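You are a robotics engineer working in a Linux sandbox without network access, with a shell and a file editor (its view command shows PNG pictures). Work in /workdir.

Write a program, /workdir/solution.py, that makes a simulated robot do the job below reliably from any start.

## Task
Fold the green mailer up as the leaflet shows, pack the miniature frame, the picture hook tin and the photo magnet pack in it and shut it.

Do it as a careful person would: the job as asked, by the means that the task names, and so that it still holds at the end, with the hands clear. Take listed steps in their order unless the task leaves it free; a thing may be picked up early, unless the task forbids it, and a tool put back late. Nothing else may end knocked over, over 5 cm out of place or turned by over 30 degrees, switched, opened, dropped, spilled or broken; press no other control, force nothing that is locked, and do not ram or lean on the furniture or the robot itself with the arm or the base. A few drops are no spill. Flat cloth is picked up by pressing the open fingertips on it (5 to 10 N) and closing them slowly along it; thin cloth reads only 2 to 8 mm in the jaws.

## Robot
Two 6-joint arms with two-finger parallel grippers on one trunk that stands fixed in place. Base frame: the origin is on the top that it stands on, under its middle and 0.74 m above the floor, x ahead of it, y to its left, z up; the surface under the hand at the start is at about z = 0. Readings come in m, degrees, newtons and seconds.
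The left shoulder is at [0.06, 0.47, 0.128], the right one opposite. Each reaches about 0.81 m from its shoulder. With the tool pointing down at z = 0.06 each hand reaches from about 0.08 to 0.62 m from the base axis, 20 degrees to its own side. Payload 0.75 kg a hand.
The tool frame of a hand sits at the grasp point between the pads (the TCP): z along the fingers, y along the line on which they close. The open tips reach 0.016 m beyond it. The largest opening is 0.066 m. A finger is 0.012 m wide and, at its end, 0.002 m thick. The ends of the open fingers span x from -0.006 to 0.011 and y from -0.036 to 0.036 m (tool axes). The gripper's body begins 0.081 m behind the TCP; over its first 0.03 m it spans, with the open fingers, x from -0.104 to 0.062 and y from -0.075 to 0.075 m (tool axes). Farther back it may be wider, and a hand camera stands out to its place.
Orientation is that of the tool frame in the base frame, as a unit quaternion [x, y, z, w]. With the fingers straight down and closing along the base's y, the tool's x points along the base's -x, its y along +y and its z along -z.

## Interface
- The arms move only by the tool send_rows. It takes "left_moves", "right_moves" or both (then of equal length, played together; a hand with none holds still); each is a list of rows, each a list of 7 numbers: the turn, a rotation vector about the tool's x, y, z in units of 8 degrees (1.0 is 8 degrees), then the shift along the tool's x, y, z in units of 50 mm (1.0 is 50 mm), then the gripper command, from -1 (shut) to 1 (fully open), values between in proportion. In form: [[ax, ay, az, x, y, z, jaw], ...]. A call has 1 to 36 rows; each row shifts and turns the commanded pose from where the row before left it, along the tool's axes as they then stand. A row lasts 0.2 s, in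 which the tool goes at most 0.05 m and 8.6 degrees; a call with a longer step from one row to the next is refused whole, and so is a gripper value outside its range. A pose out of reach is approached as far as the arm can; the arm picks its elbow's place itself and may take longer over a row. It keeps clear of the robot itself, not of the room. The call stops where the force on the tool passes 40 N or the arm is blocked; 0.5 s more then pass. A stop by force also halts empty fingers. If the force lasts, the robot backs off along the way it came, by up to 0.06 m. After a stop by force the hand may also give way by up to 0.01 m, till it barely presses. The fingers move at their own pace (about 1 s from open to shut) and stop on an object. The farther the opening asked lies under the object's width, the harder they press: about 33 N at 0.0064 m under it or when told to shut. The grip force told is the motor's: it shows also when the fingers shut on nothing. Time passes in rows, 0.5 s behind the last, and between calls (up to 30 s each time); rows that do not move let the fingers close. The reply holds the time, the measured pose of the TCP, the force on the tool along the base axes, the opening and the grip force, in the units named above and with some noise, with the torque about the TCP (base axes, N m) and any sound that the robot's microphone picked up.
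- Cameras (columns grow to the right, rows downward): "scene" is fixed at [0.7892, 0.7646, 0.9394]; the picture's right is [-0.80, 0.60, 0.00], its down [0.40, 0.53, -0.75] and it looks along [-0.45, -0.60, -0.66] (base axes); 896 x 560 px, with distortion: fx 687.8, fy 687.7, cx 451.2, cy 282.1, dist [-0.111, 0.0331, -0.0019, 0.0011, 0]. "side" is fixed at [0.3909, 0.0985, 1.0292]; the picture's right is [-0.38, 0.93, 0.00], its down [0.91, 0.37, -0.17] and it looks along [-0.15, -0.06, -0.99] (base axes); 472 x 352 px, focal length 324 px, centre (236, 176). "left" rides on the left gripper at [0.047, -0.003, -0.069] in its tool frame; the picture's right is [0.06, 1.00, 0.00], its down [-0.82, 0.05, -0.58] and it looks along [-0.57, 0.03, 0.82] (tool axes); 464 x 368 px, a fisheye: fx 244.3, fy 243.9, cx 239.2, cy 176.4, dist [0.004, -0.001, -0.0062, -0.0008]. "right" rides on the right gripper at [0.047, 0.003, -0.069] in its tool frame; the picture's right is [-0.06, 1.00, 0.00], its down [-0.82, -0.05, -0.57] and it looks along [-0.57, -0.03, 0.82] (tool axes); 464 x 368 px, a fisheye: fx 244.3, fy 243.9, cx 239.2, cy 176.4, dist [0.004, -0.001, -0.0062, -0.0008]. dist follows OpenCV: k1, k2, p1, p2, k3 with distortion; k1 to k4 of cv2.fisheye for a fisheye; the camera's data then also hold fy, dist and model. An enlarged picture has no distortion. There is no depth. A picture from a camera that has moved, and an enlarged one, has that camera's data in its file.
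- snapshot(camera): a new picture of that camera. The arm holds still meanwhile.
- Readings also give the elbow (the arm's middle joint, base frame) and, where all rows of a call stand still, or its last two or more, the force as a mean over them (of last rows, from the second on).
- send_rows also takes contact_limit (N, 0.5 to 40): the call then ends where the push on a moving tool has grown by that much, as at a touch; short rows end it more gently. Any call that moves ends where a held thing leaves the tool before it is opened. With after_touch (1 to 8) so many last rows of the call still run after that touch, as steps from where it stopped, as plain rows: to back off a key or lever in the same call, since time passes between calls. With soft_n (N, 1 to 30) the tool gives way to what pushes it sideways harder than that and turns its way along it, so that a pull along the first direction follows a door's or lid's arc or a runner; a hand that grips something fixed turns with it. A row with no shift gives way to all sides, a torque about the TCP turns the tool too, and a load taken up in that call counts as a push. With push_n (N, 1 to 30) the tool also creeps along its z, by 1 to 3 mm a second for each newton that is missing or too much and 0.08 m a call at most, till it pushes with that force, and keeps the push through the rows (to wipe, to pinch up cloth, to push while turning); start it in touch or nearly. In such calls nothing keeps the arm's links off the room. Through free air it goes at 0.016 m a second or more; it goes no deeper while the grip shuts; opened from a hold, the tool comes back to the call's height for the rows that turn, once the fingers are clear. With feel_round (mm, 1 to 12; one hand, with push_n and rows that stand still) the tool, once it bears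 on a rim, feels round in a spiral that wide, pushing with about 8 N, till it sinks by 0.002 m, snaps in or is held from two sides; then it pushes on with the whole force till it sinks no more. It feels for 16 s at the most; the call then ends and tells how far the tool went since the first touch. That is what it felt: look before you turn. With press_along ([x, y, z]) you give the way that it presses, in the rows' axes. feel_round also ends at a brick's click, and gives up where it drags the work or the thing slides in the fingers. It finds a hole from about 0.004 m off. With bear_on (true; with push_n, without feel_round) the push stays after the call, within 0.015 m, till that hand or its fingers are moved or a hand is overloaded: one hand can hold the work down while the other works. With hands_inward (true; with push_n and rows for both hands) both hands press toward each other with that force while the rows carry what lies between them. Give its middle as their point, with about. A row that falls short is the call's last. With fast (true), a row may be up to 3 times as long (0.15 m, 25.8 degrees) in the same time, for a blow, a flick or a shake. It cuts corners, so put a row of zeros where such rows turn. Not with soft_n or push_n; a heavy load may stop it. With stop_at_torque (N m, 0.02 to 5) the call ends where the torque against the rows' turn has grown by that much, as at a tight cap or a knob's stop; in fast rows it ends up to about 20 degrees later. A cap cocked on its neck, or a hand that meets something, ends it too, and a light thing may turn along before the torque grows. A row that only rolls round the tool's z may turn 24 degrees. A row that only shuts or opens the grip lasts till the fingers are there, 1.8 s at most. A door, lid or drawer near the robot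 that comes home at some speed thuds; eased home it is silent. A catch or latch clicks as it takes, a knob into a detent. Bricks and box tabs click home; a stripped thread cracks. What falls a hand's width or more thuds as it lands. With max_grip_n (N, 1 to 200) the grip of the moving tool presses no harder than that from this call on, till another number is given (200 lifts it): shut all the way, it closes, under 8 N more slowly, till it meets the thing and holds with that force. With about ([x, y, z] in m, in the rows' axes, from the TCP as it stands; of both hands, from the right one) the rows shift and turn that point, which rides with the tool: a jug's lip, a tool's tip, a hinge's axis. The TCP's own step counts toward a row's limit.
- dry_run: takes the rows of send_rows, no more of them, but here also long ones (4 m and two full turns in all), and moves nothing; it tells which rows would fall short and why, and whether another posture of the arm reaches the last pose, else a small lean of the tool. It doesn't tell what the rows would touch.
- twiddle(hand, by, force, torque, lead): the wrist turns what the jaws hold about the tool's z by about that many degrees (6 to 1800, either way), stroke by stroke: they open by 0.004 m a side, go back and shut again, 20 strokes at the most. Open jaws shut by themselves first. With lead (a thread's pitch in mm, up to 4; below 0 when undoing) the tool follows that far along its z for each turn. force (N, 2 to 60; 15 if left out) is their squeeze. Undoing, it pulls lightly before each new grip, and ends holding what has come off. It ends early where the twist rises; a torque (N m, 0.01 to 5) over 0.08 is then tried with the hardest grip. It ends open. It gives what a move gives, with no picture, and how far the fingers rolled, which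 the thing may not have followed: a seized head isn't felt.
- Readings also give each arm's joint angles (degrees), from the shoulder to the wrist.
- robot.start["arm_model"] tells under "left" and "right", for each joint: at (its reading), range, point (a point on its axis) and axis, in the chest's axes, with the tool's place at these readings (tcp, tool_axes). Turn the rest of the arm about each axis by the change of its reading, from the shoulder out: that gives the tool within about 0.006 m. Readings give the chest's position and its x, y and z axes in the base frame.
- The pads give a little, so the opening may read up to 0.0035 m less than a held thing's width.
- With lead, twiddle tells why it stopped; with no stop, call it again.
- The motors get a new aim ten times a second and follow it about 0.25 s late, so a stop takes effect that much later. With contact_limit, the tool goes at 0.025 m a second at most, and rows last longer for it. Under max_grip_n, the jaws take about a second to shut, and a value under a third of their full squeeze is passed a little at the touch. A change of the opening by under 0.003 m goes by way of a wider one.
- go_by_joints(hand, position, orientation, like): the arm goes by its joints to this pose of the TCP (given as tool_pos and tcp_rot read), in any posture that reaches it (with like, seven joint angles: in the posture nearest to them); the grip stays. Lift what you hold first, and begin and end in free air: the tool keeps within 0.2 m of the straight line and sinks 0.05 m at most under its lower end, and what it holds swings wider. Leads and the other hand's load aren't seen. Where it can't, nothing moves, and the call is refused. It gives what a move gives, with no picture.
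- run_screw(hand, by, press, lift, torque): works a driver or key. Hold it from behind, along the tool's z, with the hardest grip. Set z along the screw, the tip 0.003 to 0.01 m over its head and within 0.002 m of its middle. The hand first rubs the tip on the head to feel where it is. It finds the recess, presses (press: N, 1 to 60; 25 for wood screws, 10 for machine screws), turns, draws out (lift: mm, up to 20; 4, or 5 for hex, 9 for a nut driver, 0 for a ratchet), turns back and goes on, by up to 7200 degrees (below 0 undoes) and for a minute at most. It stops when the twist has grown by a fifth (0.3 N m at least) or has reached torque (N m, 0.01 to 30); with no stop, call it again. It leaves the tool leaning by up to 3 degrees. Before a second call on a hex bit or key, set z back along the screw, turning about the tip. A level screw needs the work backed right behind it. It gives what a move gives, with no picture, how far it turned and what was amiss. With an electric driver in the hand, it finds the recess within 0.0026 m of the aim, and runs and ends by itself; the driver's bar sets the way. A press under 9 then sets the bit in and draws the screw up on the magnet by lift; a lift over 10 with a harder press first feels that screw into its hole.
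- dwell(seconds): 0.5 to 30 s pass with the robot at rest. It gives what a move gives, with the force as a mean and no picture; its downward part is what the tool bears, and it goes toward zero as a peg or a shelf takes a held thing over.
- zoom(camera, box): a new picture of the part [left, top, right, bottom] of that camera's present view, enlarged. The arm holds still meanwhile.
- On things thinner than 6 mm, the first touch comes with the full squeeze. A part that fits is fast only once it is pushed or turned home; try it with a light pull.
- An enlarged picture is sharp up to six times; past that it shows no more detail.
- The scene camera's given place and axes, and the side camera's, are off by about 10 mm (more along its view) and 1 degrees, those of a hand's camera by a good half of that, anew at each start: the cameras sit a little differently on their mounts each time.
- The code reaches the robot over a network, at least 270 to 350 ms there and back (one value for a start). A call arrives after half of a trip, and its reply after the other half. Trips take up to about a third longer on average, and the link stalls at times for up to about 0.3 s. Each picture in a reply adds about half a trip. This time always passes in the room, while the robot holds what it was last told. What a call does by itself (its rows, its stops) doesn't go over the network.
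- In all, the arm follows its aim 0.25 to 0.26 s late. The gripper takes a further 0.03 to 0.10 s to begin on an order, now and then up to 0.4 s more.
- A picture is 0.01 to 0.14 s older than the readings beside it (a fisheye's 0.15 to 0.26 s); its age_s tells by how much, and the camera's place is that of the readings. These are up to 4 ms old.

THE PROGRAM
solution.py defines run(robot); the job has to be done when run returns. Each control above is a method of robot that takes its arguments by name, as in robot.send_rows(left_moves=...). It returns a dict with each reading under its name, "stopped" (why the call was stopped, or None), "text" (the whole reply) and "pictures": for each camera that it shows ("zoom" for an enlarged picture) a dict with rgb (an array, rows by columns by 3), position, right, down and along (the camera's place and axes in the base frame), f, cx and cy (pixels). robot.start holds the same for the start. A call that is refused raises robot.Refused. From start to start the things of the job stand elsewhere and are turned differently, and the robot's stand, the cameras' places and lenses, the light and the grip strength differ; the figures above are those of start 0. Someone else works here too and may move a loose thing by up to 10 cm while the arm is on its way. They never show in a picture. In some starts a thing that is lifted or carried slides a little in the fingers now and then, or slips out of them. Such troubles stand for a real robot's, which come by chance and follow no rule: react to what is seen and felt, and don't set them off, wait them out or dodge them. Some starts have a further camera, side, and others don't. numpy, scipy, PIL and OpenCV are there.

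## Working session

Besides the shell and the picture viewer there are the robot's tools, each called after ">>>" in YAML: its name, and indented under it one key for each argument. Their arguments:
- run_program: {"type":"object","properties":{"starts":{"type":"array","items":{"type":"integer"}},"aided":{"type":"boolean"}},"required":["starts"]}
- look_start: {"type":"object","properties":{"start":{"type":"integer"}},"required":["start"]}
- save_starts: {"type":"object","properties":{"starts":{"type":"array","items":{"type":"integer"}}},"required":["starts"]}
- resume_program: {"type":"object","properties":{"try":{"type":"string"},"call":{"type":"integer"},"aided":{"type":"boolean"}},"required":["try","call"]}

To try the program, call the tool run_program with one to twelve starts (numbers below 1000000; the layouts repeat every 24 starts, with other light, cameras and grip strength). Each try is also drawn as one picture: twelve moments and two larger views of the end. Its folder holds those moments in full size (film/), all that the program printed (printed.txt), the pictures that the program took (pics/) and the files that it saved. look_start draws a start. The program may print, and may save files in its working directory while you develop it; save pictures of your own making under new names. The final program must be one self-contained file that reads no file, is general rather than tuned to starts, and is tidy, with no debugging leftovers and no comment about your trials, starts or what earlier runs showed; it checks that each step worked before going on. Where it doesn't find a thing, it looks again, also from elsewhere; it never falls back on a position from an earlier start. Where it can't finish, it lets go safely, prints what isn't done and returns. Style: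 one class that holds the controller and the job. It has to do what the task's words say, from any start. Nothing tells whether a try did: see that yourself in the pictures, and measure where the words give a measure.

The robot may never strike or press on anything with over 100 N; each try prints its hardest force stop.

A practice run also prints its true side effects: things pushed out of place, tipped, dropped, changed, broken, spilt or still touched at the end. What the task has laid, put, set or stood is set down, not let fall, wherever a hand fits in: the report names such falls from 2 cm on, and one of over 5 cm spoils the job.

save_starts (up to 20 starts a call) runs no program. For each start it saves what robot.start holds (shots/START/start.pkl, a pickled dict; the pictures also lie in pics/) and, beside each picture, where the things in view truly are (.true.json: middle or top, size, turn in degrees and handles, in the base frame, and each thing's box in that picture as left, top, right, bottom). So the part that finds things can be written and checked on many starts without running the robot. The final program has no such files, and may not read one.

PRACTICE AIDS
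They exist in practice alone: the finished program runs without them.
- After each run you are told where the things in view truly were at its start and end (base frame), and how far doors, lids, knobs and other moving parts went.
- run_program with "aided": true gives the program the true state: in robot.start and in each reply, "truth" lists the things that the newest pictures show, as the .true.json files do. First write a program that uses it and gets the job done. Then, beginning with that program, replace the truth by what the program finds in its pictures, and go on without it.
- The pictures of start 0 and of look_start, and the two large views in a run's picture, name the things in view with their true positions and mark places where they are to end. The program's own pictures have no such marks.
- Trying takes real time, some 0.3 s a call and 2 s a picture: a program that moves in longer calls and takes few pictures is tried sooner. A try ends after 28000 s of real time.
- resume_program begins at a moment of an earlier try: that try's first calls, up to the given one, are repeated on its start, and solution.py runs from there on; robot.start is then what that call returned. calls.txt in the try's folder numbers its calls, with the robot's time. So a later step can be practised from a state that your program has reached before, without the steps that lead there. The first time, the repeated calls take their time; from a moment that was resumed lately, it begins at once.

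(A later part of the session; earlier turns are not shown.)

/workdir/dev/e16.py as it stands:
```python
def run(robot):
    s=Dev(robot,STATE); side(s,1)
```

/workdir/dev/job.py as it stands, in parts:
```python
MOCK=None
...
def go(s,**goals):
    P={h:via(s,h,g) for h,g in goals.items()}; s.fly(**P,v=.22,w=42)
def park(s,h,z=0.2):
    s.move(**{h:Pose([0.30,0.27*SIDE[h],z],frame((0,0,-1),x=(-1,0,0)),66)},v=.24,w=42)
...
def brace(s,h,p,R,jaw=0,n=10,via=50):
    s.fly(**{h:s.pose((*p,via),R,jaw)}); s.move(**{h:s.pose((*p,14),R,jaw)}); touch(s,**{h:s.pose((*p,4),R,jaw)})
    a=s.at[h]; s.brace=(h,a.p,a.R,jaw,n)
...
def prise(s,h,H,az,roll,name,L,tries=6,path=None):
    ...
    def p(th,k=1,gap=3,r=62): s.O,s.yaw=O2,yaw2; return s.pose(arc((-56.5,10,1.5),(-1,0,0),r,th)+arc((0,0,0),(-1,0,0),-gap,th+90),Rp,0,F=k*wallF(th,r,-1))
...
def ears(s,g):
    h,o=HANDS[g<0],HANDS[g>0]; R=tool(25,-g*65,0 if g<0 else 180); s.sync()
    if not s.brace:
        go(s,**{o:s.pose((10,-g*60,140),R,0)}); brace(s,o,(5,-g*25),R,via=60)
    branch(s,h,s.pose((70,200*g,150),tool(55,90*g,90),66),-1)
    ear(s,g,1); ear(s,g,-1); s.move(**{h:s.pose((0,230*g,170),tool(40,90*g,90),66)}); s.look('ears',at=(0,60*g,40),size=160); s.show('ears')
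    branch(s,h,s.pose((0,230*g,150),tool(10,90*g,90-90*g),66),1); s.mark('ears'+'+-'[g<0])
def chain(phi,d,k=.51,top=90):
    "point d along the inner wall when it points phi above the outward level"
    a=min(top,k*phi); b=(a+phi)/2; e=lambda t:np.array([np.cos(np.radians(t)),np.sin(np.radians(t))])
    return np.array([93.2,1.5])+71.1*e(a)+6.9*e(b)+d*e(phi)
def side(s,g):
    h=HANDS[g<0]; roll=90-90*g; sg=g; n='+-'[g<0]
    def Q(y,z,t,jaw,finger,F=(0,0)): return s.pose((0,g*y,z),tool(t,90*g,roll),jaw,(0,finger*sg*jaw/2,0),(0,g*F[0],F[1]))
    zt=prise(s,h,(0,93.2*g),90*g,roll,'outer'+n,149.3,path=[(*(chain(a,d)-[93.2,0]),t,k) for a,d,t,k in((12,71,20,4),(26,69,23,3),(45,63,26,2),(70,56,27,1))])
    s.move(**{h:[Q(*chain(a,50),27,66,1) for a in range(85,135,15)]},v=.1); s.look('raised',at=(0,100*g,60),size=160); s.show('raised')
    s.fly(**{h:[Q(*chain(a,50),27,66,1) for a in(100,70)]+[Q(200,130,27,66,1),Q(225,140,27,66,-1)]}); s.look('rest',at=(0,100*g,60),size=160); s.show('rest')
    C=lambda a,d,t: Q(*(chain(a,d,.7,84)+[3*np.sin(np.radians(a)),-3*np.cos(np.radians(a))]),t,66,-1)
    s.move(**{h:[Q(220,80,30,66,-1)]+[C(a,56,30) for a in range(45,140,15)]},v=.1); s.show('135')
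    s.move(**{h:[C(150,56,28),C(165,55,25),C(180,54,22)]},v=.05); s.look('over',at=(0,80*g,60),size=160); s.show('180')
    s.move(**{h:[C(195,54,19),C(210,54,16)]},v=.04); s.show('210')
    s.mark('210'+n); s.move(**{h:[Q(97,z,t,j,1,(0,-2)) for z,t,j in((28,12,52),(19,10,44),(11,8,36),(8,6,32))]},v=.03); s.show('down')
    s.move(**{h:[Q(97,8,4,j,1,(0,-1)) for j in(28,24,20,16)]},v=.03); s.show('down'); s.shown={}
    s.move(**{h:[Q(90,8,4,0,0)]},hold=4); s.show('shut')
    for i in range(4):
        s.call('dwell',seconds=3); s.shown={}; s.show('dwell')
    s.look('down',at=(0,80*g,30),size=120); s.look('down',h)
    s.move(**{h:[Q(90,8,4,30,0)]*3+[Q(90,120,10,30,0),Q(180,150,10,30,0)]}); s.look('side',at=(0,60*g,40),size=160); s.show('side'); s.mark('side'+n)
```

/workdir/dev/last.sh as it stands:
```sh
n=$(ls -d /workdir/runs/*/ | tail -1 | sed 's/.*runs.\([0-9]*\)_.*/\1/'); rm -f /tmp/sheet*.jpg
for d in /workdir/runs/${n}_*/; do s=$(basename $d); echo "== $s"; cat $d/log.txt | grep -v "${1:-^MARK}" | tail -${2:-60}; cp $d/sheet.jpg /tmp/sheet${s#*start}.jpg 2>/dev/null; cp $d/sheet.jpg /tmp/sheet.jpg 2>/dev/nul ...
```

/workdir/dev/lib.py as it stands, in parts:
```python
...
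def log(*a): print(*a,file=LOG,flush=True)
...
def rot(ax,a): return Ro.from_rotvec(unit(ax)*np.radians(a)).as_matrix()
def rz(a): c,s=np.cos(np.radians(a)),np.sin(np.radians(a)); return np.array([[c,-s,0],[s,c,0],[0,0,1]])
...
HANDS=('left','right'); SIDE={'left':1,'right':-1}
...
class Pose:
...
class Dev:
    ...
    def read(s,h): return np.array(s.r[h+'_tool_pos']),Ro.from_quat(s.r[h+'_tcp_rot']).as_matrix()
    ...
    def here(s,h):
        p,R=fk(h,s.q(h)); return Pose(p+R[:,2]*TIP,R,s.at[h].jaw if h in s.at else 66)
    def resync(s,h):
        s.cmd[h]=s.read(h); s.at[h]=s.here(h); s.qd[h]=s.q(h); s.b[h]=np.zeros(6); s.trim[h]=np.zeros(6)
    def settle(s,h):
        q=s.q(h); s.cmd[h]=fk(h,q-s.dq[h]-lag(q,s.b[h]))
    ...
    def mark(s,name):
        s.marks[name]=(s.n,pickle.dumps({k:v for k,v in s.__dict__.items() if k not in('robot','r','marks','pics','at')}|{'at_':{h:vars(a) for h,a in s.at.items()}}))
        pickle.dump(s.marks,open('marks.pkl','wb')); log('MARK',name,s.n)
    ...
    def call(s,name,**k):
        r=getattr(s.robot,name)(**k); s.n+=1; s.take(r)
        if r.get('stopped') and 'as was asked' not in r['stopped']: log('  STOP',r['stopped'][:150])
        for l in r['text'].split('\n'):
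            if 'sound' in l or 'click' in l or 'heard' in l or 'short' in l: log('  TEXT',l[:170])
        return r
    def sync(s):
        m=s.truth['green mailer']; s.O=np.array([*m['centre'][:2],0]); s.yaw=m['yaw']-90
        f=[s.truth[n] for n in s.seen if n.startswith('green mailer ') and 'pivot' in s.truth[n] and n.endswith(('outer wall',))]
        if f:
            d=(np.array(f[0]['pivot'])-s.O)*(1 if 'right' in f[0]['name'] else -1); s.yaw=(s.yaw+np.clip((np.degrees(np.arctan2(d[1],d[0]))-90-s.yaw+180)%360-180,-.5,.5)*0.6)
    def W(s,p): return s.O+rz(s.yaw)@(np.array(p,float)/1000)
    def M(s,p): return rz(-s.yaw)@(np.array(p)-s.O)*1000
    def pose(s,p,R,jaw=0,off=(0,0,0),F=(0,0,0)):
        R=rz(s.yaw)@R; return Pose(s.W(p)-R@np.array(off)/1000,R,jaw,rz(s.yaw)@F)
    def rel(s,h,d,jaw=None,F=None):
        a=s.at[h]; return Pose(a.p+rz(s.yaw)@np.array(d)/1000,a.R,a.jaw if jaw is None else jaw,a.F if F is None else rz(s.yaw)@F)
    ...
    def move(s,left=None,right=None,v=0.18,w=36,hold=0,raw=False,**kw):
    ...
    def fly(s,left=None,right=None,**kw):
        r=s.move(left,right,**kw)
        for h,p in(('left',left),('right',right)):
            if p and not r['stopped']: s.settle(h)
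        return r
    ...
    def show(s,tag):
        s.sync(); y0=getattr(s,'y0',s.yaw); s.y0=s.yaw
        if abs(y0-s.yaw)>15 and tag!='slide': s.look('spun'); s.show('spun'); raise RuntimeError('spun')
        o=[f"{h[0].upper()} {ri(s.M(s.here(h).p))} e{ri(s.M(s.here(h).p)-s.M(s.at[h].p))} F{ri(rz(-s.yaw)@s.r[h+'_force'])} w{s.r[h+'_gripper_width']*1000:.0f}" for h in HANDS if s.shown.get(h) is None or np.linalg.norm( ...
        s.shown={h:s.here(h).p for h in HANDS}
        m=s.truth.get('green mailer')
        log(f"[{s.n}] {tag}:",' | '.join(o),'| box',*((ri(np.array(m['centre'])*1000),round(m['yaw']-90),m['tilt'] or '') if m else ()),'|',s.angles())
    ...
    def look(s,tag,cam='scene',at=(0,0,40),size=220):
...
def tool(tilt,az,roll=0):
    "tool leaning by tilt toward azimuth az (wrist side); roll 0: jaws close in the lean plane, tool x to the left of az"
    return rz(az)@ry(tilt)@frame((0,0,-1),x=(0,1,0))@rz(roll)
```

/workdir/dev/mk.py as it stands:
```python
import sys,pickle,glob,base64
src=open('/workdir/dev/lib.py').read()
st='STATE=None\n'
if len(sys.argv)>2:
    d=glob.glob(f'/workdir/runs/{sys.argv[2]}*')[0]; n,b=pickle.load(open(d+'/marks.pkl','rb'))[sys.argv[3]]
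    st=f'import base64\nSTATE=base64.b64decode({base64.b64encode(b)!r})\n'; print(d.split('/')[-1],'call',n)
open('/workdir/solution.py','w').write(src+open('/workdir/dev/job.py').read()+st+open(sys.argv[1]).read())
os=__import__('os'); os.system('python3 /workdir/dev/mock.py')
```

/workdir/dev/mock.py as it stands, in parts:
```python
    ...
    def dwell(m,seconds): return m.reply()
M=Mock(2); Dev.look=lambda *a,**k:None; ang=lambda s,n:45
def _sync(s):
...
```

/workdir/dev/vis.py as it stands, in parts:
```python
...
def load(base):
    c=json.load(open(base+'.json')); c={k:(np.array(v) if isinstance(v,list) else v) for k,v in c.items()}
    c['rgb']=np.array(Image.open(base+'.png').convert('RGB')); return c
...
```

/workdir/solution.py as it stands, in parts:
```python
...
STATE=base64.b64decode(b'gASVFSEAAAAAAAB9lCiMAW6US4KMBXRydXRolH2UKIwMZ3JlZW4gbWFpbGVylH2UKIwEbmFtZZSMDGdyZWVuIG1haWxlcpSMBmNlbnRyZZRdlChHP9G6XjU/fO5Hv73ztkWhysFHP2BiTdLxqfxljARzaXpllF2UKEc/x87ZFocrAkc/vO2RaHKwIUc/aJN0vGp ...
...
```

View /tmp/sheet.jpg

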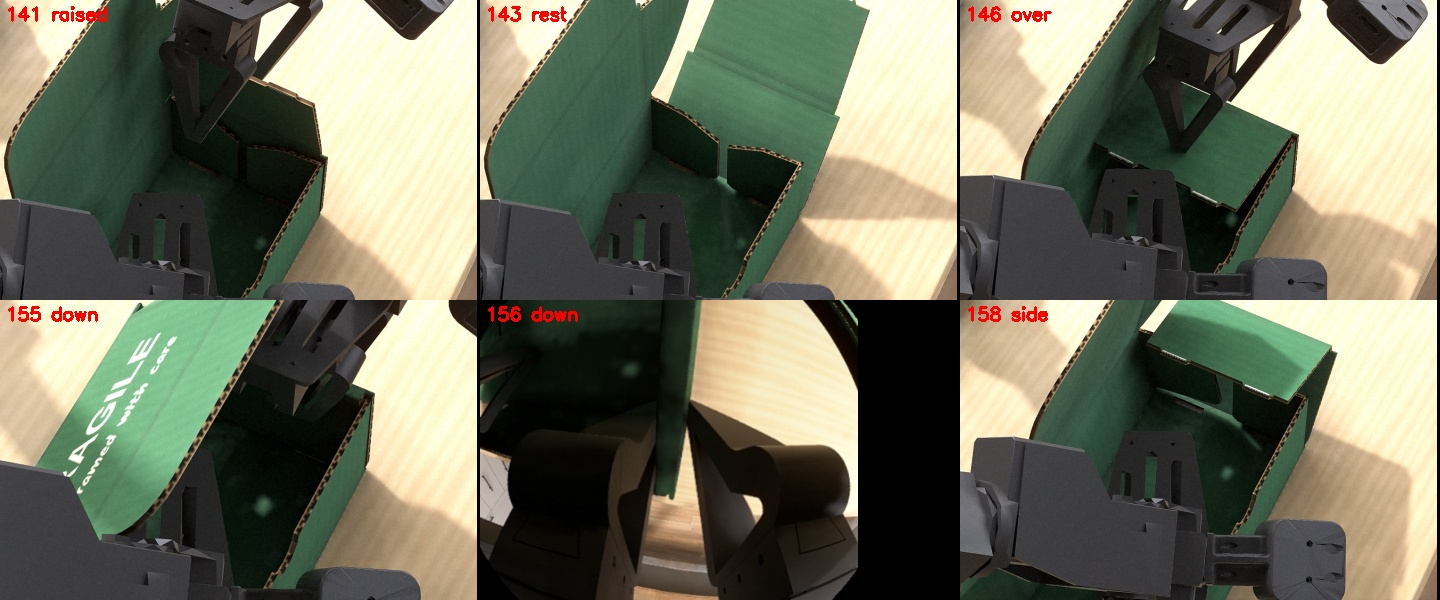

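```bash
cd /workdir; python3 - <<'E'
s=open('dev/job.py').read()
s=s.replace("return s.pose((0,g*y,z),tool(t,90*g,roll),jaw,(0,finger","return s.pose((14,g*y,z),tool(t,90*g,roll),jaw,(0,finger")
s=s.replace("zt=prise(s,h,(0,93.2*g)","zt=prise(s,h,(8,93.2*g)")
a=s.index("    s.mark('210'+n); s.move(")
s=s[:a]+'''    s.mark('210'+n); s.move(**{h:[Q(97,z,t,j,1,(0,-2)) for z,t,j in((28,12,52),(20,10,44),(16,8,36),(16,6,30))]},v=.03); s.show('down')
    s.move(**{h:[Q(97,16,4,j,1,(0,-1)) for j in(26,22,18,14)]},v=.03); s.shown={}; s.show('down')
    s.move(**{h:[Q(90,16,2,0,0)]},hold=4); s.shown={}; s.show('shut')
    for i in range(2):
        s.call('dwell',seconds=2); s.shown={}; s.show('dwell')
    s.look('down',at=(0,80*g,30),size=120); s.look('down',h)
    for j,z,f in((0,12,10),(7,8,10),(9,5,10)):
        s.move(**{h:[Q(90,z,2,j,0,(0,-f))]},hold=5); s.shown={}; s.show('press')
    s.look('down',at=(0,80*g,30),size=120)
    s.move(**{h:[Q(90,12,4,30,0)]*3+[Q(90,120,10,30,0),Q(180,150,10,30,0)]}); s.look('side',at=(0,60*g,40),size=160); s.show('side'); s.mark('side'+n)
'''
open('dev/job.py','w').write(s)
E
python3 dev/mk.py dev/e16.py 062_start2 ears+
```

```text
mock ok 24 calls 48 s
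062_start2 call 130
```

>>> resume_program:
  try: "062_start2"
  call: 130
  aided: true

```text
start 2: the program ran to its end; ended at 297 s after 30 calls; force stops 0; side effects: gift mailer is still touched; gift mailer front is still touched; picture: runs/064_start2/film.png
truly, at the start (base frame, m): green mailer middle [0.241, -0.077, 0.002], turned 94.0 degrees; miniature frame middle [0.311, 0.467, 0.013], turned -179.0 degrees; green mailer inside top [0.237, -0.077, 0.003], turned 94.0 degrees; picture hook tin middle [0.312, 0.382, 0.013], turned -179.0 degrees; photo magnet pack middle [0.313, 0.297, 0.013], turned -179.0 degrees; green mailer left inner wall middle [0.257, -0.282, 0.002], turned to 0.0 degrees (shut 90.0, open 0.0); gift tray middle [0.312, 0.382, 0.006], turned -179.0 degrees; green mailer left wall top middle [0.254, -0.244, 0.002], turned to 0.0 degrees (shut 90.0, open 0.0); green mailer left front ear middle [0.34, -0.185, 0.002], turned to -0.0 degrees (shut 90.0, open 0.0); green mailer left outer wall middle [0.251, -0.206, 0.002], turned to -0.0 degrees (shut 90.0, open 0.0); green mailer left back ear middle [0.159, -0.199, 0.002], turned to 0.0 degrees (shut 90.0, open 0.0)
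truly, at the end (base frame, m): green mailer middle [0.276, -0.118, 0.002], turned 89.0 degrees; miniature frame middle [0.311, 0.467, 0.013], turned -179.0 degrees; green mailer inside top [0.272, -0.118, 0.003], turned 89.0 degrees; picture hook tin middle [0.312, 0.382, 0.013], turned -179.0 degrees; photo magnet pack middle [0.313, 0.297, 0.013], turned -179.0 degrees; green mailer front wall middle [0.333, -0.119, 0.037], turned to 89.7 degrees (shut 90.0, open 0.0); green mailer back wall middle [0.22, -0.117, 0.037], turned to 90.6 degrees (shut 90.0, open 0.0); green mailer left outer wall middle [0.274, -0.247, 0.002], turned to 0.2 degrees (shut 90.0, open 0.0); green mailer left front ear middle [0.347, -0.229, 0.036], turned to -37.7 degrees (shut 90.0, open 0.0); green mailer right lid wing middle [0.222, -0.009, 0.127], turned to 0.7 degrees (shut 90.0, open 0.0); green mailer left back ear middle [0.208, -0.23, 0.036], turned to -24.4 degrees (shut 90.0, open 0.0); green mailer right inner wall middle [0.277, -0.032, 0.039], turned to 98.7 degrees (shut 90.0, open 0.0); green mailer right front ear middle [0.309, -0.028, 0.036], turned to 89.5 degrees (shut 90.0, open 0.0); green mailer right outer wall middle [0.277, -0.025, 0.037], turned to 89.7 degrees (shut 90.0, open 0.0); green mailer right wall top middle [0.277, -0.028, 0.073], turned to 80.7 degrees (shut 90.0, open 0.0); green mailer left wall top middle [0.274, -0.286, 0.002], turned to -0.3 degrees (shut 90.0, open 0.0)
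truly, parts that move: green mailer left inner wall turns from 90 (shut) to 0 (open) degrees: 0 at the start, 0 to 0 on the way, 0 at the end; green mailer left wall top turns from 90 (shut) to 0 (open) degrees: 0 at the start, -0.3 to 0 on the way, -0.3 at the end; green mailer left front ear turns from 90 (shut) to 0 (open) degrees: -0 at the start, -37.8 to -0 on the way, -37.7 at the end; green mailer left outer wall turns from 90 (shut) to 0 (open) degrees: -0 at the start, -0 to 0.3 on the way, 0.2 at the end; green mailer left back ear turns from 90 (shut) to 0 (open) degrees: 0 at the start, -24.4 to 0 on the way, -24.4 at the end; green mailer front wall turns from 90 (shut) to 0 (open) degrees: 90.1 at the start, 89.7 to 90.1 on the way, 89.7 at the end; green mailer back wall turns from 90 (shut) to 0 (open) degrees: 91.6 at the start, 90.6 to 91.6 on the way, 90.6 at the end; green mailer right front ear turns from 90 (shut) to 0 (open) degrees: 91.5 at the start, 89.5 to 91.5 on the way, 89.5 at the end
```

```bash
cd /workdir; bash dev/last.sh '^MARK\|^branch' 40
```

```text
== 064_start2
   t8 D0 a0.0 x0 5.4 z 3.6 f0 20 x -0.8 dz 0.2 f[-4,18,11]
   t20 D0 a0.3 x0 6.4 z 3.7 f0 13 x -0.3 dz 0.2 f[-4,16,11]
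[139] prise: L [3,147,116] e[-5,2,-4] F[-4,7,0] w66 | box [277,-116,2] -1  | back=91 front=90 bear-=-24 fear-=-38 bear+=91 fear+=91 inner+=10 wing+=1 outer+=42 top+=10
[141] raised: L [13,61,127] e[-1,2,0] F[-6,10,-1] w66 | box [277,-116,2] -1  | back=91 front=90 bear-=-24 fear-=-38 fear+=91 inner+=5 outer+=89 top+=6
[143] rest: L [16,254,125] e[2,0,0] F[7,-6,-1] w66 | box [277,-116,2] -1  | back=91 front=90 bear-=-24 fear-=-38 bear+=91 fear+=91 inner+=1 top+=1
[144] 135: L [14,91,102] e[0,2,-2] F[-4,10,1] w66 | box [277,-116,2] -1  | back=91 front=90 bear-=-24 fear-=-38 bear+=91 fear+=91 inner+=14 outer+=90 top+=27
[146] 180: L [14,73,70] e[0,1,2] F[-1,4,2] w66 | box [277,-116,2] -1  | back=91 front=90 bear-=-24 fear-=-38 bear+=91 fear+=91 inner+=12 outer+=89 top+=76
[147] 210: L [14,78,45] e[0,0,3] F[-3,7,1] w66 | box [277,-116,2] -1  | back=91 front=90 bear-=-24 fear-=-38 bear+=91 fear+=91 inner+=21 outer+=90 top+=98
[148] down: L [11,81,17] e[-3,-1,-1] F[-3,5,2] w31 | box [277,-116,2] -1  | back=91 front=90 bear-=-24 fear-=-38 bear+=90 fear+=91 inner+=64 outer+=89 top+=98
  STOP stopped in row 4 (left hand): the held thing left the tool; the commanded pose is now the measured one
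[149] down: L [11,88,18] e[0,0,0] F[0,-1,1] w16 | R [9,-32,3] e[0,0,0] F[-1,-1,3] w0 | box [276,-116,2] -1  | back=91 front=90 bear-=-24 fear-=-38 bear+=90 fear+=90 inner+=107 outer+=90 top+=70
[150] shut: L [11,90,19] e[-3,-1,3] F[-7,12,0] w8 | R [9,-32,4] e[3,-8,-5] F[1,2,6] w0 | box [276,-117,2] -1  | back=91 front=90 bear-=-24 fear-=-38 bear+=90 fear+=90 inner+=109 outer+=90 top+=71
[151] dwell: L [11,89,18] e[-3,-2,2] F[-7,10,0] w8 | R [9,-32,4] e[3,-8,-5] F[0,2,5] w0 | box [276,-117,2] -1  | back=91 front=90 bear-=-24 fear-=-38 bear+=90 fear+=90 inner+=109 outer+=90 top+=71
[152] dwell: L [11,89,18] e[-3,-2,2] F[-5,9,-1] w8 | R [9,-32,4] e[3,-8,-5] F[0,2,6] w0 | box [276,-117,2] -1  | back=91 front=90 bear-=-24 fear-=-38 bear+=90 fear+=90 inner+=109 outer+=90 top+=71
[155] press: L [11,89,18] e[-3,-1,6] F[-4,8,14] w8 | R [9,-33,4] e[3,-9,-5] F[1,1,5] w0 | box [276,-117,2] -1  | back=91 front=90 bear-=-24 fear-=-38 bear+=90 fear+=90 inner+=108 outer+=90 top+=72
  TEXT heard: click, click
[156] press: L [12,89,14] e[-2,-1,6] F[-1,0,18] w9 | R [9,-33,4] e[3,-9,-5] F[1,2,5] w0 | box [276,-117,2] -1  | back=91 front=90 bear-=-24 fear-=-38 bear+=90 fear+=90 inner+=100 outer+=90 top+=80
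[157] press: L [11,89,8] e[-3,-2,3] F[1,-1,12] w10 | R [9,-32,4] e[3,-9,-5] F[1,2,5] w0 | box [276,-118,2] -1  | back=91 front=90 bear-=-24 fear-=-38 bear+=90 fear+=90 inner+=99 outer+=90 top+=81
[160] side: L [12,179,156] e[-2,-1,6] F[6,-9,2] w30 | box [276,-118,2] -1  | back=91 front=90 bear-=-24 fear-=-38 fear+=90 inner+=99 outer+=90 top+=81
```

```bash
cd /workdir
python3 - <<'E'
import json
for st in range(24):
    T={}
    import glob
    for f in glob.glob(f'shots/{st}/pics/*.true.json'):
        for t in json.load(open(f))['things']: T[t['name']]=t
    o=[]
    for n in('gift tray','miniature frame','picture hook tin','photo magnet pack'):
        t=T.get(n); o.append(f"{n.split()[-1]} {[round(v*1000) for v in t['centre'][:2]]} {t['yaw']:.0f}" if t else '-')
    print(st,' | '.join(o))
print(T['miniature frame'],T['gift tray'],T['photo magnet pack'],list(T))
E
```

```text
0 tray [203, 284] -114 | frame [125, 318] -114 | tin [203, 284] -114 | pack [280, 250] -114
1 - | frame [26, 316] -87 | tin [110, 320] -87 | pack [195, 323] -87
2 tray [312, 382] -179 | frame [311, 467] -179 | tin [312, 382] -179 | pack [313, 297] -179
3 tray [286, 320] 75 | frame [368, 298] 75 | tin [286, 320] 75 | pack [204, 342] 75
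4 tray [89, 310] -93 | frame [4, 314] -93 | tin [89, 310] -93 | pack [174, 306] -93
5 tray [102, 301] -94 | frame [17, 307] -94 | tin [102, 301] -94 | pack [187, 295] -94
6 tray [258, 335] -23 | frame [225, 256] -23 | tin [258, 335] -23 | pack [291, 413] -23
7 - | frame [247, 238] 6 | tin [238, 322] 6 | pack [229, 407] 6
8 tray [162, 310] 92 | frame [247, 312] 92 | tin [162, 310] 92 | pack [77, 308] 92
9 tray [275, 328] -46 | frame [214, 269] -46 | tin [275, 328] -46 | pack [336, 387] -46
10 - | frame [193, 323] 110 | tin [113, 295] 110 | pack [33, 266] 110
11 tray [253, 308] 103 | frame [336, 328] 103 | tin [253, 308] 103 | pack [170, 289] 103
12 tray [282, 342] -45 | frame [222, 281] -45 | tin [282, 342] -45 | pack [342, 402] -45
13 - | frame [207, 389] -144 | tin [257, 321] -144 | pack [307, 252] -144
14 tray [120, 230] -89 | frame [35, 229] -89 | tin [120, 230] -89 | pack [205, 232] -89
15 tray [262, 380] 180 | frame [263, 465] 180 | tin [262, 380] 180 | pack [262, 295] 180
16 tray [98, 305] -92 | frame [13, 308] -92 | tin [98, 305] -92 | pack [183, 301] -92
17 tray [107, 278] -76 | frame [24, 257] -76 | tin [107, 278] -76 | pack [189, 298] -76
18 tray [270, 248] -95 | frame [186, 256] -95 | tin [270, 248] -95 | pack [355, 241] -95
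19 tray [267, 327] -155 | frame [231, 404] -155 | tin [267, 327] -155 | pack [303, 250] -155
20 tray [96, 269] -76 | frame [13, 248] -76 | tin [96, 269] -76 | pack [178, 290] -76
21 tray [294, -409] 18 | frame [320, -490] 18 | tin [294, -409] 18 | pack [267, -329] 18
22 - | frame [29, 307] -84 | tin [113, 315] -84 | pack [198, 324] -84
23 tray [217, 385] 167 | frame [236, 468] 167 | tin [217, 385] 167 | pack [199, 302] 167
{'name': 'miniature frame', 'centre': [0.236, 0.468, 0.013], 'size': [0.072, 0.054, 0.016], 'yaw': 167.0, 'tilt': 0, 'foot_top_z': [0.005, 0.021], 'box': [192, -29, 260, 41]} {'name': 'gift tray', 'centre': [0.217, 0.385, 0.006], 'size': [0.13, 0.27, 0.012], 'yaw': 167.0, 'tilt': 0, 'foot_top_z': [0.0, 0.012], 'box': [25, -82, 292, 95]} {'name': 'photo magnet pack', 'centre': [0.199, 0.302, 0.013], 'size': [0.074, 0.05, 0.016], 'yaw': 167.0, 'tilt': 0, 'foot_top_z': [0.005, 0.021], 'box': [55, -52, 133, 33]} ['green mailer', 'miniature frame', 'green mailer inside', 'picture hook tin', 'photo magnet pack', 'gift tray', 'green mailer left front ear', 'green mailer left inner wall', 'green mailer left wall top', 'green mailer front wall', 'green mailer left outer wall']
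```

```bash
cd /workdir; python3 - <<'E'
s=open('dev/job.py').read()
a=s.index("    s.mark('210'+n); s.move(")
s=s[:a]+'''    insist(s,h,[Q(97,z,t,j,1,(0,-2)) for z,t,j in((28,12,52),(20,10,44),(17,8,36),(17,6,30))],v=.03); s.show('down')
    s.move(**{h:[Q(97,17,4,26,1,(0,-1))]}); insist(s,h,[Q(90,17,2,0,0)],hold=6); s.shown={}; s.show('shut')
    for j,z,f in((7,11,10),(8,8,10),(9,5,10),(10,5,12)):
        r=s.move(**{h:[Q(90,z,2,j,0,(0,-f))]},hold=5); s.shown={}; s.show('press')
        if 'click' in r['text']: break
    s.move(**{h:[Q(90,14,2,9,0)]}); insist(s,h,[Q(90,14,2,0,0)],hold=2); s.show('clicked'); s.mark('side'+n)
def insist(s,h,path,**k):
    for i in range(3):
        r=s.move(**{h:path},**k)
        if 'held thing' not in (r['stopped'] or ''): return r
        path=path[-1:]
def carry(s,h,goal):
    o=HANDS[h=='left']; g=SIDE[h]; s.sync(); s.brace=None; R=rz(-s.yaw)@s.at[o].R
    s.fly(**{o:[s.rel(o,(0,0,25),F=(0,0,0)),s.pose((10,-g*25,110),R,0),s.pose((30,-g*220,150),R,0)]})
    s.sync(); at=np.array([*s.O[:2],s.yaw]); A=s.here(h); L=s.M(A.p)/1000
    s.move(**{h:[Pose(rz(c[2])@L+[*c[:2],0],rz(c[2]-s.yaw)@A.R,0,(0,0,-1)) for c in np.linspace(at,goal,4)[1:]]},v=.1); s.show('slide')
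    if MOCK: MOCK(goal)
    s.move(**{h:[s.rel(h,(0,0,0),jaw=26,F=(0,0,0))]},hold=2); s.fly(**{h:[s.rel(h,(0,0,95))]}); s.look('carried',at=(0,0,40),size=200); s.show('carried'); s.mark('carried'+'+-'[g<0])
def pack(s):
    h='left'; park(s,'right')
    for i,n in enumerate(('miniature frame','picture hook tin','photo magnet pack')):
        if n not in s.seen: s.call('snapshot',camera='scene')
        t=s.truth[n]; c=np.array(t['centre']); d=c-[.06,.47,0]; az=np.degrees(np.arctan2(d[1],d[0])); az+=(t['yaw']-az+90)%180-90
        G=lambda z,j,R=tool(12,az,-90): Pose([*c[:2],z/1000],R,j); B=lambda x,z,j: s.pose((x,0,z),tool(12,0,-90),j)
        go(s,left=G(110,66)); s.fly(left=G(40,66)); s.move(left=G(8,66),v=.08); s.move(left=G(8,0),hold=2); s.shown={}; s.show('grip')
        s.fly(left=G(125,0)); s.sync(); go(s,left=s.pose((20,120,125),tool(12,0,-90),0)); s.fly(left=[B(20,125,0),B(-5,92,0)]); z=6+16*i
        s.move(left=B(-6,z+8,0),v=.12); s.move(left=B(-6,z-1,0),v=.04,hold=1); s.show('set'); s.move(left=B(-6,z-1,66),hold=1); s.fly(left=[B(-5,90,66),B(20,125,66)]); s.look(n,at=(0,0,30),size=150); log(s.truth[n])
    park(s,h); s.mark('packed')
'''
open('dev/job.py','w').write(s)
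E
cat > dev/e16.py <<'E'
def run(robot):
    s=Dev(robot,STATE); side(s,1); carry(s,'left',(0.275,0,0)); ears(s,-1); side(s,-1); carry(s,'right',(0.26,0,0)); pack(s)
E
python3 dev/mk.py dev/e16.py 062_start2 ears+
```

```text
39 right {'rmin': 67, 'limit3': 1} ['ears:153', 'ear:140', 'fly:-65'] [50,10,160,-43,-60,7]
40 right {'rmin': 173} ['ears:153', 'ear:141'] [42,15,148,-56,-56,16]
41 right {'rmin': 120} ['ears:153', 'ear:142', 'fly:-65'] [60,10,168,-31,-66,1]
42 right {'rmin': 143} ['ears:153', 'ear:143'] [62,19,145,-33,-60,9]
mock ok 109 calls 221 s
062_start2 call 130
```

```bash
cd /workdir; sed -i "s/ang=lambda s,n:45/ang=lambda s,n:90 if n in('front','back') else 45/" dev/mock.py; sed -i 's/(0.275,0,0)/(0.28,0.005,0)/' dev/e16.py; python3 dev/mk.py dev/e16.py 062_start2 ears+
```

```text
39 right {'rmin': 163} ['ears:153', 'ear:140', 'fly:-65'] [42,12,155,-53,-58,11]
41 right {'rmin': 148} ['ears:153', 'ear:142', 'fly:-65'] [48,11,163,-45,-63,5]
42 right {'rmin': 168} ['ears:153', 'ear:143'] [53,21,139,-45,-58,14]
mock ok 109 calls 218 s
062_start2 call 130
```

>>> resume_program:
  try: "062_start2"
  call: 130
  aided: true

```text
start 2: the program crashed; ended at 317 s after 39 calls; force stops 0; side effects: gift mailer front is still touched; gift mailer left front ear is still touched; gift mailer right roll is still touched; picture: runs/065_start2/film.png
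truly, at the start (base frame, m): green mailer middle [0.241, -0.077, 0.002], turned 94.0 degrees; miniature frame middle [0.311, 0.467, 0.013], turned -179.0 degrees; green mailer inside top [0.237, -0.077, 0.003], turned 94.0 degrees; picture hook tin middle [0.312, 0.382, 0.013], turned -179.0 degrees; photo magnet pack middle [0.313, 0.297, 0.013], turned -179.0 degrees; green mailer left inner wall middle [0.257, -0.282, 0.002], turned to 0.0 degrees (shut 90.0, open 0.0); gift tray middle [0.312, 0.382, 0.006], turned -179.0 degrees; green mailer left wall top middle [0.254, -0.244, 0.002], turned to 0.0 degrees (shut 90.0, open 0.0); green mailer left front ear middle [0.34, -0.185, 0.002], turned to -0.0 degrees (shut 90.0, open 0.0); green mailer left outer wall middle [0.251, -0.206, 0.002], turned to -0.0 degrees (shut 90.0, open 0.0); green mailer left back ear middle [0.159, -0.199, 0.002], turned to 0.0 degrees (shut 90.0, open 0.0)
truly, at the end (base frame, m): green mailer middle [0.238, 0.037, 0.01], turned 58.0 degrees; miniature frame middle [0.311, 0.467, 0.013], turned -179.0 degrees; green mailer inside top [0.235, 0.039, 0.011], turned 58.0 degrees; picture hook tin middle [0.312, 0.382, 0.013], turned -179.0 degrees; photo magnet pack middle [0.313, 0.297, 0.013], turned -179.0 degrees; green mailer front wall middle [0.291, 0.007, 0.044], turned to 83.2 degrees (shut 90.0, open 0.0); green mailer left front ear middle [0.268, -0.066, 0.047], turned to -128.8 degrees (shut 90.0, open 0.0); green mailer right front ear middle [0.318, 0.096, 0.038], turned to 91.0 degrees (shut 90.0, open 0.0); green mailer right inner wall middle [0.286, 0.112, 0.039], turned to 96.6 degrees (shut 90.0, open 0.0); green mailer right outer wall middle [0.289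, 0.118, 0.037], turned to 90.4 degrees (shut 90.0, open 0.0); green mailer right wall top middle [0.289, 0.117, 0.073], turned to 82.8 degrees (shut 90.0, open 0.0); green mailer back wall middle [0.192, 0.069, 0.045], turned to 90.5 degrees (shut 90.0, open 0.0); green mailer right back ear middle [0.261, 0.131, 0.036], turned to 91.0 degrees (shut 90.0, open 0.0); green mailer lid middle [0.197, 0.076, 0.135], turned to -0.1 degrees (shut 90.0, open 0.0); green mailer left outer wall middle [0.17, -0.072, 0.021], turned to 0.0 degrees (shut 90.0, open 0.0); green mailer right lid wing middle [0.255, 0.167, 0.125], turned to 0.3 degrees (shut 90.0, open 0.0)
truly, parts that move: green mailer left inner wall turns from 90 (shut) to 0 (open) degrees: 0 at the start, 0 to 0.3 on the way, 0.2 at the end; green mailer left wall top turns from 90 (shut) to 0 (open) degrees: 0 at the start, -0.4 to 0 on the way, -0.4 at the end; green mailer left front ear turns from 90 (shut) to 0 (open) degrees: -0 at the start, -128.8 to -0 on the way, -128.8 at the end; green mailer left outer wall turns from 90 (shut) to 0 (open) degrees: -0 at the start, -0 to 0.3 on the way, 0 at the end; green mailer left back ear turns from 90 (shut) to 0 (open) degrees: 0 at the start, -24.4 to 0 on the way, -24.4 at the end; green mailer front wall turns from 90 (shut) to 0 (open) degrees: 90.1 at the start, 83.2 to 90.1 on the way, 83.2 at the end; green mailer back wall turns from 90 (shut) to 0 (open) degrees: 91.6 at the start, 90.5 to 91.6 on the way, 90.5 at the end; green mailer right front ear turns from 90 (shut) to 0 (open) degrees: 91.5 at the start, 89.5 to 91.5 on the way, 91 at the end
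Traceback (most recent call last):
  File "solution.py", line 390, in run
    s=Dev(robot,STATE); side(s,1); carry(s,'left',(0.28,0.005,0)); ears(s,-1); side(s,-1); carry(s,'right',(0.26,0,0)); pack(s)
                                                                   ~~~~^^^^^^
  File "solution.py", line 343, in ears
    ear(s,g,1); ear(s,g,-1); s.move(**{h:s.pose((0,230*g,170),tool(40,90*g,90),66)}); s.look('ears',at=(0,60*g,40),size=160); s.show('ears')
    ~~~^^^^^^^
  File "solution.py", line 333, in ear
    s.move(**{h:[P(-28,35,30),P(-5,35,30),P(10,32,30,66,.3),P(24,24,30,66,.6),P(33,12,32,66,.8),P(37,-2,36,66,1),P(36,-16,41,66,1),P(32,-27,44,66,1)]},v=.08); s.look(name,at=(56*w,90*g,40),size=130); s.show('swept '+name)
                                                                                                                                                                                                        ~~~~~~^^^^^^^^^^^^^^^
  File "solution.py", line 133, in show
    if abs(y0-s.yaw)>15 and tag!='slide': s.look('spun'); s.show('spun'); raise RuntimeError('spun')
                                                                          ^^^^^^^^^^^^^^^^^^^^^^^^^^
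RuntimeError: spun
```

```bash
cd /workdir; bash dev/last.sh '^branch' 70
```

```text
== 065_start2
   t8 D0 a0.0 x0 5.5 z 3.6 f0 19 x -1.0 dz 0.2 f[-5,19,12]
   t20 D0 a0.6 x0 5.9 z 3.6 f0 12 x -0.5 dz 0.2 f[-5,15,11]
[139] prise: L [3,147,116] e[-5,2,-4] F[-5,7,-1] w66 | box [277,-116,2] -1  | back=91 front=90 bear-=-24 fear-=-38 bear+=91 fear+=91 inner+=10 wing+=1 outer+=42 top+=11
[141] raised: L [13,61,126] e[-1,2,0] F[-6,9,-1] w66 | box [277,-116,2] -1  | back=91 front=90 bear-=-24 fear-=-38 fear+=91 inner+=5 outer+=90 top+=5
[143] rest: L [16,254,125] e[2,0,0] F[7,-6,-1] w66 | box [277,-116,2] -1  | back=91 front=90 bear-=-24 fear-=-38 bear+=91 fear+=91 inner+=1 top+=1
[144] 135: L [14,91,103] e[-1,2,-1] F[-4,9,1] w66 | box [277,-116,2] -1  | back=91 front=90 bear-=-24 fear-=-38 bear+=91 fear+=91 inner+=14 outer+=90 top+=26
[146] 180: L [13,73,69] e[-1,1,1] F[-5,8,2] w66 | box [277,-116,2] -1  | back=91 front=90 bear-=-24 fear-=-38 bear+=91 fear+=91 inner+=12 outer+=89 top+=76
[147] 210: L [13,78,45] e[-1,0,3] F[-4,8,1] w66 | box [277,-116,2] -1  | back=91 front=90 bear-=-24 fear-=-38 bear+=91 fear+=91 inner+=23 outer+=89 top+=98
[148] down: L [11,81,17] e[-3,-1,-1] F[-4,6,1] w30 | box [277,-116,2] -1  | back=91 front=90 bear-=-24 fear-=-38 bear+=90 fear+=90 inner+=64 outer+=89 top+=98
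  STOP stopped in row 1 (left hand): the held thing left the tool; the commanded pose is now the measured one
[150] shut: L [11,89,19] e[-2,-2,2] F[-4,7,0] w8 | R [8,-32,4] e[3,-8,-5] F[1,1,5] w0 | box [277,-117,2] -1  | back=90 front=89 bear-=-24 fear-=-38 bear+=90 fear+=90 inner+=109 outer+=90 top+=71
  TEXT heard: click, click
[151] press: L [11,89,18] e[-3,-1,7] F[-6,15,14] w9 | R [8,-33,4] e[3,-9,-5] F[-1,0,5] w0 | box [277,-117,2] -1  | back=90 front=89 bear-=-24 fear-=-38 bear+=90 fear+=90 inner+=100 outer+=90 top+=80
[153] clicked: L [13,89,25] e[0,-2,11] F[6,-11,0] w9 | box [277,-118,2] -2  | back=90 front=89 bear-=-24 fear-=-38 bear+=90 fear+=90 inner+=98 outer+=90 top+=82
MARK side+ 153
[155] slide: L [11,93,28] e[-2,-2,3] F[6,-9,-3] w8 | R [18,-337,153] e[-1,2,3] F[6,1,0] w0 | box [280,0,10] 0 4 | back=90 front=89 fear-=-38 bear+=90 fear+=90 inner+=98 outer+=90 top+=83
[158] carried: L [13,94,127] e[-1,0,6] F[1,-1,-3] w26 | box [279,1,2] 0  | back=90 front=89 bear+=90 fear+=90 inner+=97 outer+=90 top+=83
MARK carried+ 158
[165] unbent: L [18,24,14] e[5,6,-3] F[0,0,17] w0 | R [44,-130,27] e[3,-1,-3] F[6,4,-5] w40 | box [269,9,6] -6 3 | back=90 front=89 fear-=-8 bear+=90 fear+=90 inner+=97 outer+=90 top+=83
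[169] spun: L [40,18,15] e[-5,3,-2] F[-2,1,21] w0 | R [138,-35,41] e[17,3,-3] F[3,-5,0] w65 | box [238,37,10] -32 5 | back=90 front=83 fear-=-129 bear+=91 fear+=91 inner+=97 outer+=90 top+=83
```

```bash
cd /workdir
python3 - <<'E'
s=open('dev/lib.py').read()
s=s.replace("s.b[h]=np.zeros(6); s.trim[h]=np.zeros(6)","s.b[h]=np.zeros(6); s.trim[h]=np.zeros(6); s.settle(h)")
open('dev/lib.py','w').write(s)
s=open('dev/job.py').read()
a=s.index("    zt=prise(s,h,(8,93.2*g)"); b=s.index("    s.move(**{h:[Q(*chain(a,50),27,66,1) for a in range(85")
s=s[:a]+'''    if g>0: prise(s,h,(8,93.2*g),90*g,roll,'outer'+n,149.3,path=[(*(chain(a,d)-[93.2,0]),t,k) for a,d,t,k in((12,71,20,4),(26,69,23,3),(45,63,26,2),(70,56,27,1))])
    else:
        s.sync(); s.fly(**{h:[Q(252,110,20,66,1),Q(252,30,30,66,1),Q(252,9,30,66,1)]}); B=s.brace; o,p,R,j,N=B; O,yaw=s.O,s.yaw
        T=rot(rz(s.yaw)[:,0],10*g); c=s.W((0,-95*g,0)); s.move(**{o:Pose(c+T@(p-c),T@R,0,(0,0,-2))},w=12,raw=True); s.look('tipped',at=(0,100*g,20),size=240); s.show('tipped'); s.O,s.yaw=O,yaw
        s.move(**{h:Q(232,9,30,66,1)},v=.06); s.move(**{h:[Q(*chain(14,64),30,66,1),Q(*chain(26,64),30,66,1)],o:[Pose(c+T@(p-c),T@R,0,(0,0,-2)),Pose(p,R,0,(0,0,-N))]},v=.08,w=12,raw=True); s.brace=B; s.show('under')
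        s.move(**{h:[Q(*chain(a,d),27,66,1) for a,d in((45,60),(70,56))]},v=.1)
'''+s[b:]
a=s.index("    s.move(**{h:[Q(90,14,2,9,0)]}); insist"); b=s.index("def insist")
s=s[:a]+'''    z=s.M(s.here(h).p)[2]; s.move(**{h:[Q(90,z,-3,9,0,(0,-3))]},raw=True); insist(s,h,[Q(90,z,-3,0,0,(0,-3))],hold=2,raw=True); s.shown={}; s.show('clicked'); s.mark('side'+n)
'''+s[b:]
a=s.index("def carry"); b=s.index("def pack")
s=s[:a]+'''def carry(s,h,goal):
    s.sync(); at=np.array([*s.O[:2],s.yaw]); A=s.here(h); L=s.M(A.p)/1000
    s.move(**{h:[Pose(rz(c[2])@L+[*c[:2],0],rz(c[2]-s.yaw)@A.R,0,(0,0,-3)) for c in np.linspace(at,goal,4)[1:]]},v=.1); s.show('slide')
    if MOCK: MOCK(goal)
    a=s.at[h]; s.brace=(h,a.p,a.R,0,7)
def unbrace(s):
    o=s.brace[0]; g=SIDE[o]; s.sync(); R=rz(-s.yaw)@s.at[o].R; p=s.M(s.at[o].p); j=26*(abs(p[1])>70)
    s.move(**{o:s.rel(o,(0,0,0),jaw=j,F=(0,0,0))},hold=2,raw=True); s.fly(**{o:[s.rel(o,(0,0,110-p[2])),s.pose((30,g*220,150),R,j)]})
'''+s[b:]
s=s.replace("    h='left'; park(s,'right')","    h='left'; unbrace(s); park(s,'right')")
open('dev/job.py','w').write(s)
E
cat > dev/e16.py <<'E'
def run(robot):
    s=Dev(robot,STATE); side(s,1); unbrace(s); carry(s,'left',(0.28,0.005,0)); s.mark('carried'); ears(s,-1); side(s,-1); unbrace(s); carry(s,'right',(0.26,0,0)); pack(s)
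E
python3 dev/mk.py dev/e16.py 062_start2 ears+
```

```text
22 left {'rmax-': -563} ['side:179'] [65,54,54,-3,80,64]
23 left {'rmax-': -563} ['side:179', 'insist:182'] [65,54,54,-3,80,64]
34 right {'rmin': 163} ['ears:153', 'ear:140', 'fly:-65'] [42,12,155,-53,-58,11]
36 right {'rmin': 148} ['ears:153', 'ear:142', 'fly:-65'] [48,11,163,-45,-63,5]
37 right {'rmin': 168} ['ears:153', 'ear:143'] [53,21,139,-45,-58,14]
mock ok 101 calls 205 s
062_start2 call 130
```

>>> resume_program:
  try: "062_start2"
  call: 130
  aided: true

```text
start 2: the program ran to its end; ended at 444 s after 107 calls; force stops 2, the hardest at 52 N; side effects: none; picture: runs/066_start2/film.png
truly, at the start (base frame, m): green mailer middle [0.241, -0.077, 0.002], turned 94.0 degrees; miniature frame middle [0.311, 0.467, 0.013], turned -179.0 degrees; green mailer inside top [0.237, -0.077, 0.003], turned 94.0 degrees; picture hook tin middle [0.312, 0.382, 0.013], turned -179.0 degrees; photo magnet pack middle [0.313, 0.297, 0.013], turned -179.0 degrees; green mailer left inner wall middle [0.257, -0.282, 0.002], turned to 0.0 degrees (shut 90.0, open 0.0); gift tray middle [0.312, 0.382, 0.006], turned -179.0 degrees; green mailer left wall top middle [0.254, -0.244, 0.002], turned to 0.0 degrees (shut 90.0, open 0.0); green mailer left front ear middle [0.34, -0.185, 0.002], turned to -0.0 degrees (shut 90.0, open 0.0); green mailer left outer wall middle [0.251, -0.206, 0.002], turned to -0.0 degrees (shut 90.0, open 0.0); green mailer left back ear middle [0.159, -0.199, 0.002], turned to 0.0 degrees (shut 90.0, open 0.0)
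truly, at the end (base frame, m): green mailer middle [0.263, 0.001, 0.002], turned 89.0 degrees; miniature frame middle [0.313, 0.295, 0.029], turned -180.0 degrees; green mailer inside top [0.259, 0.001, 0.003], turned 89.0 degrees; picture hook tin middle [0.313, 0.424, 0.013], turned 176.0 degrees; photo magnet pack middle [0.314, 0.296, 0.013], turned -179.0 degrees; green mailer right lid wing middle [0.21, 0.111, 0.127], turned to 0.7 degrees (shut 90.0, open 0.0); green mailer left lid wing middle [0.206, -0.106, 0.127], turned to 0.3 degrees (shut 90.0, open 0.0); green mailer right wall top middle [0.265, 0.091, 0.073], turned to 82.4 degrees (shut 90.0, open 0.0); green mailer left wall top middle [0.261, -0.089, 0.073], turned to 81.8 degrees (shut 90.0, open 0.0); gift tray middle [0.312, 0.381, 0.006], turned -179.0 degrees; green mailer right outer wall middle [0.265, 0.095, 0.037], turned to 89.7 degrees (shut 90.0, open 0.0); green mailer right front ear middle [0.296, 0.091, 0.036], turned to 89.5 degrees (shut 90.0, open 0.0); green mailer right inner wall middle [0.265, 0.087, 0.038], turned to 97.0 degrees (shut 90.0, open 0.0); green mailer left outer wall middle [0.261, -0.092, 0.037], turned to 89.7 degrees (shut 90.0, open 0.0); green mailer left front ear middle [0.292, -0.09, 0.036], turned to 89.8 degrees (shut 90.0, open 0.0); green mailer right back ear middle [0.234, 0.092, 0.035], turned to 89.5 degrees (shut 90.0, open 0.0)
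truly, parts that move: green mailer left inner wall turns from 90 (shut) to 0 (open) degrees: 0 at the start, 0 to 109.8 on the way, 97.6 at the end; green mailer left wall top turns from 90 (shut) to 0 (open) degrees: 0 at the start, -0.3 to 98 on the way, 81.8 at the end; green mailer left front ear turns from 90 (shut) to 0 (open) degrees: -0 at the start, -37.8 to 172 on the way, 89.8 at the end; green mailer left outer wall turns from 90 (shut) to 0 (open) degrees: -0 at the start, -0 to 90.4 on the way, 89.7 at the end; green mailer left back ear turns from 90 (shut) to 0 (open) degrees: 0 at the start, -24.4 to 172 on the way, 89.8 at the end; green mailer front wall turns from 90 (shut) to 0 (open) degrees: 90.1 at the start, 90 to 90.1 on the way, 90 at the end; green mailer back wall turns from 90 (shut) to 0 (open) degrees: 91.6 at the start, 90.6 to 91.6 on the way, 90.6 at the end; green mailer right front ear turns from 90 (shut) to 0 (open) degrees: 91.5 at the start, 89.5 to 91.5 on the way, 89.5 at the end
```

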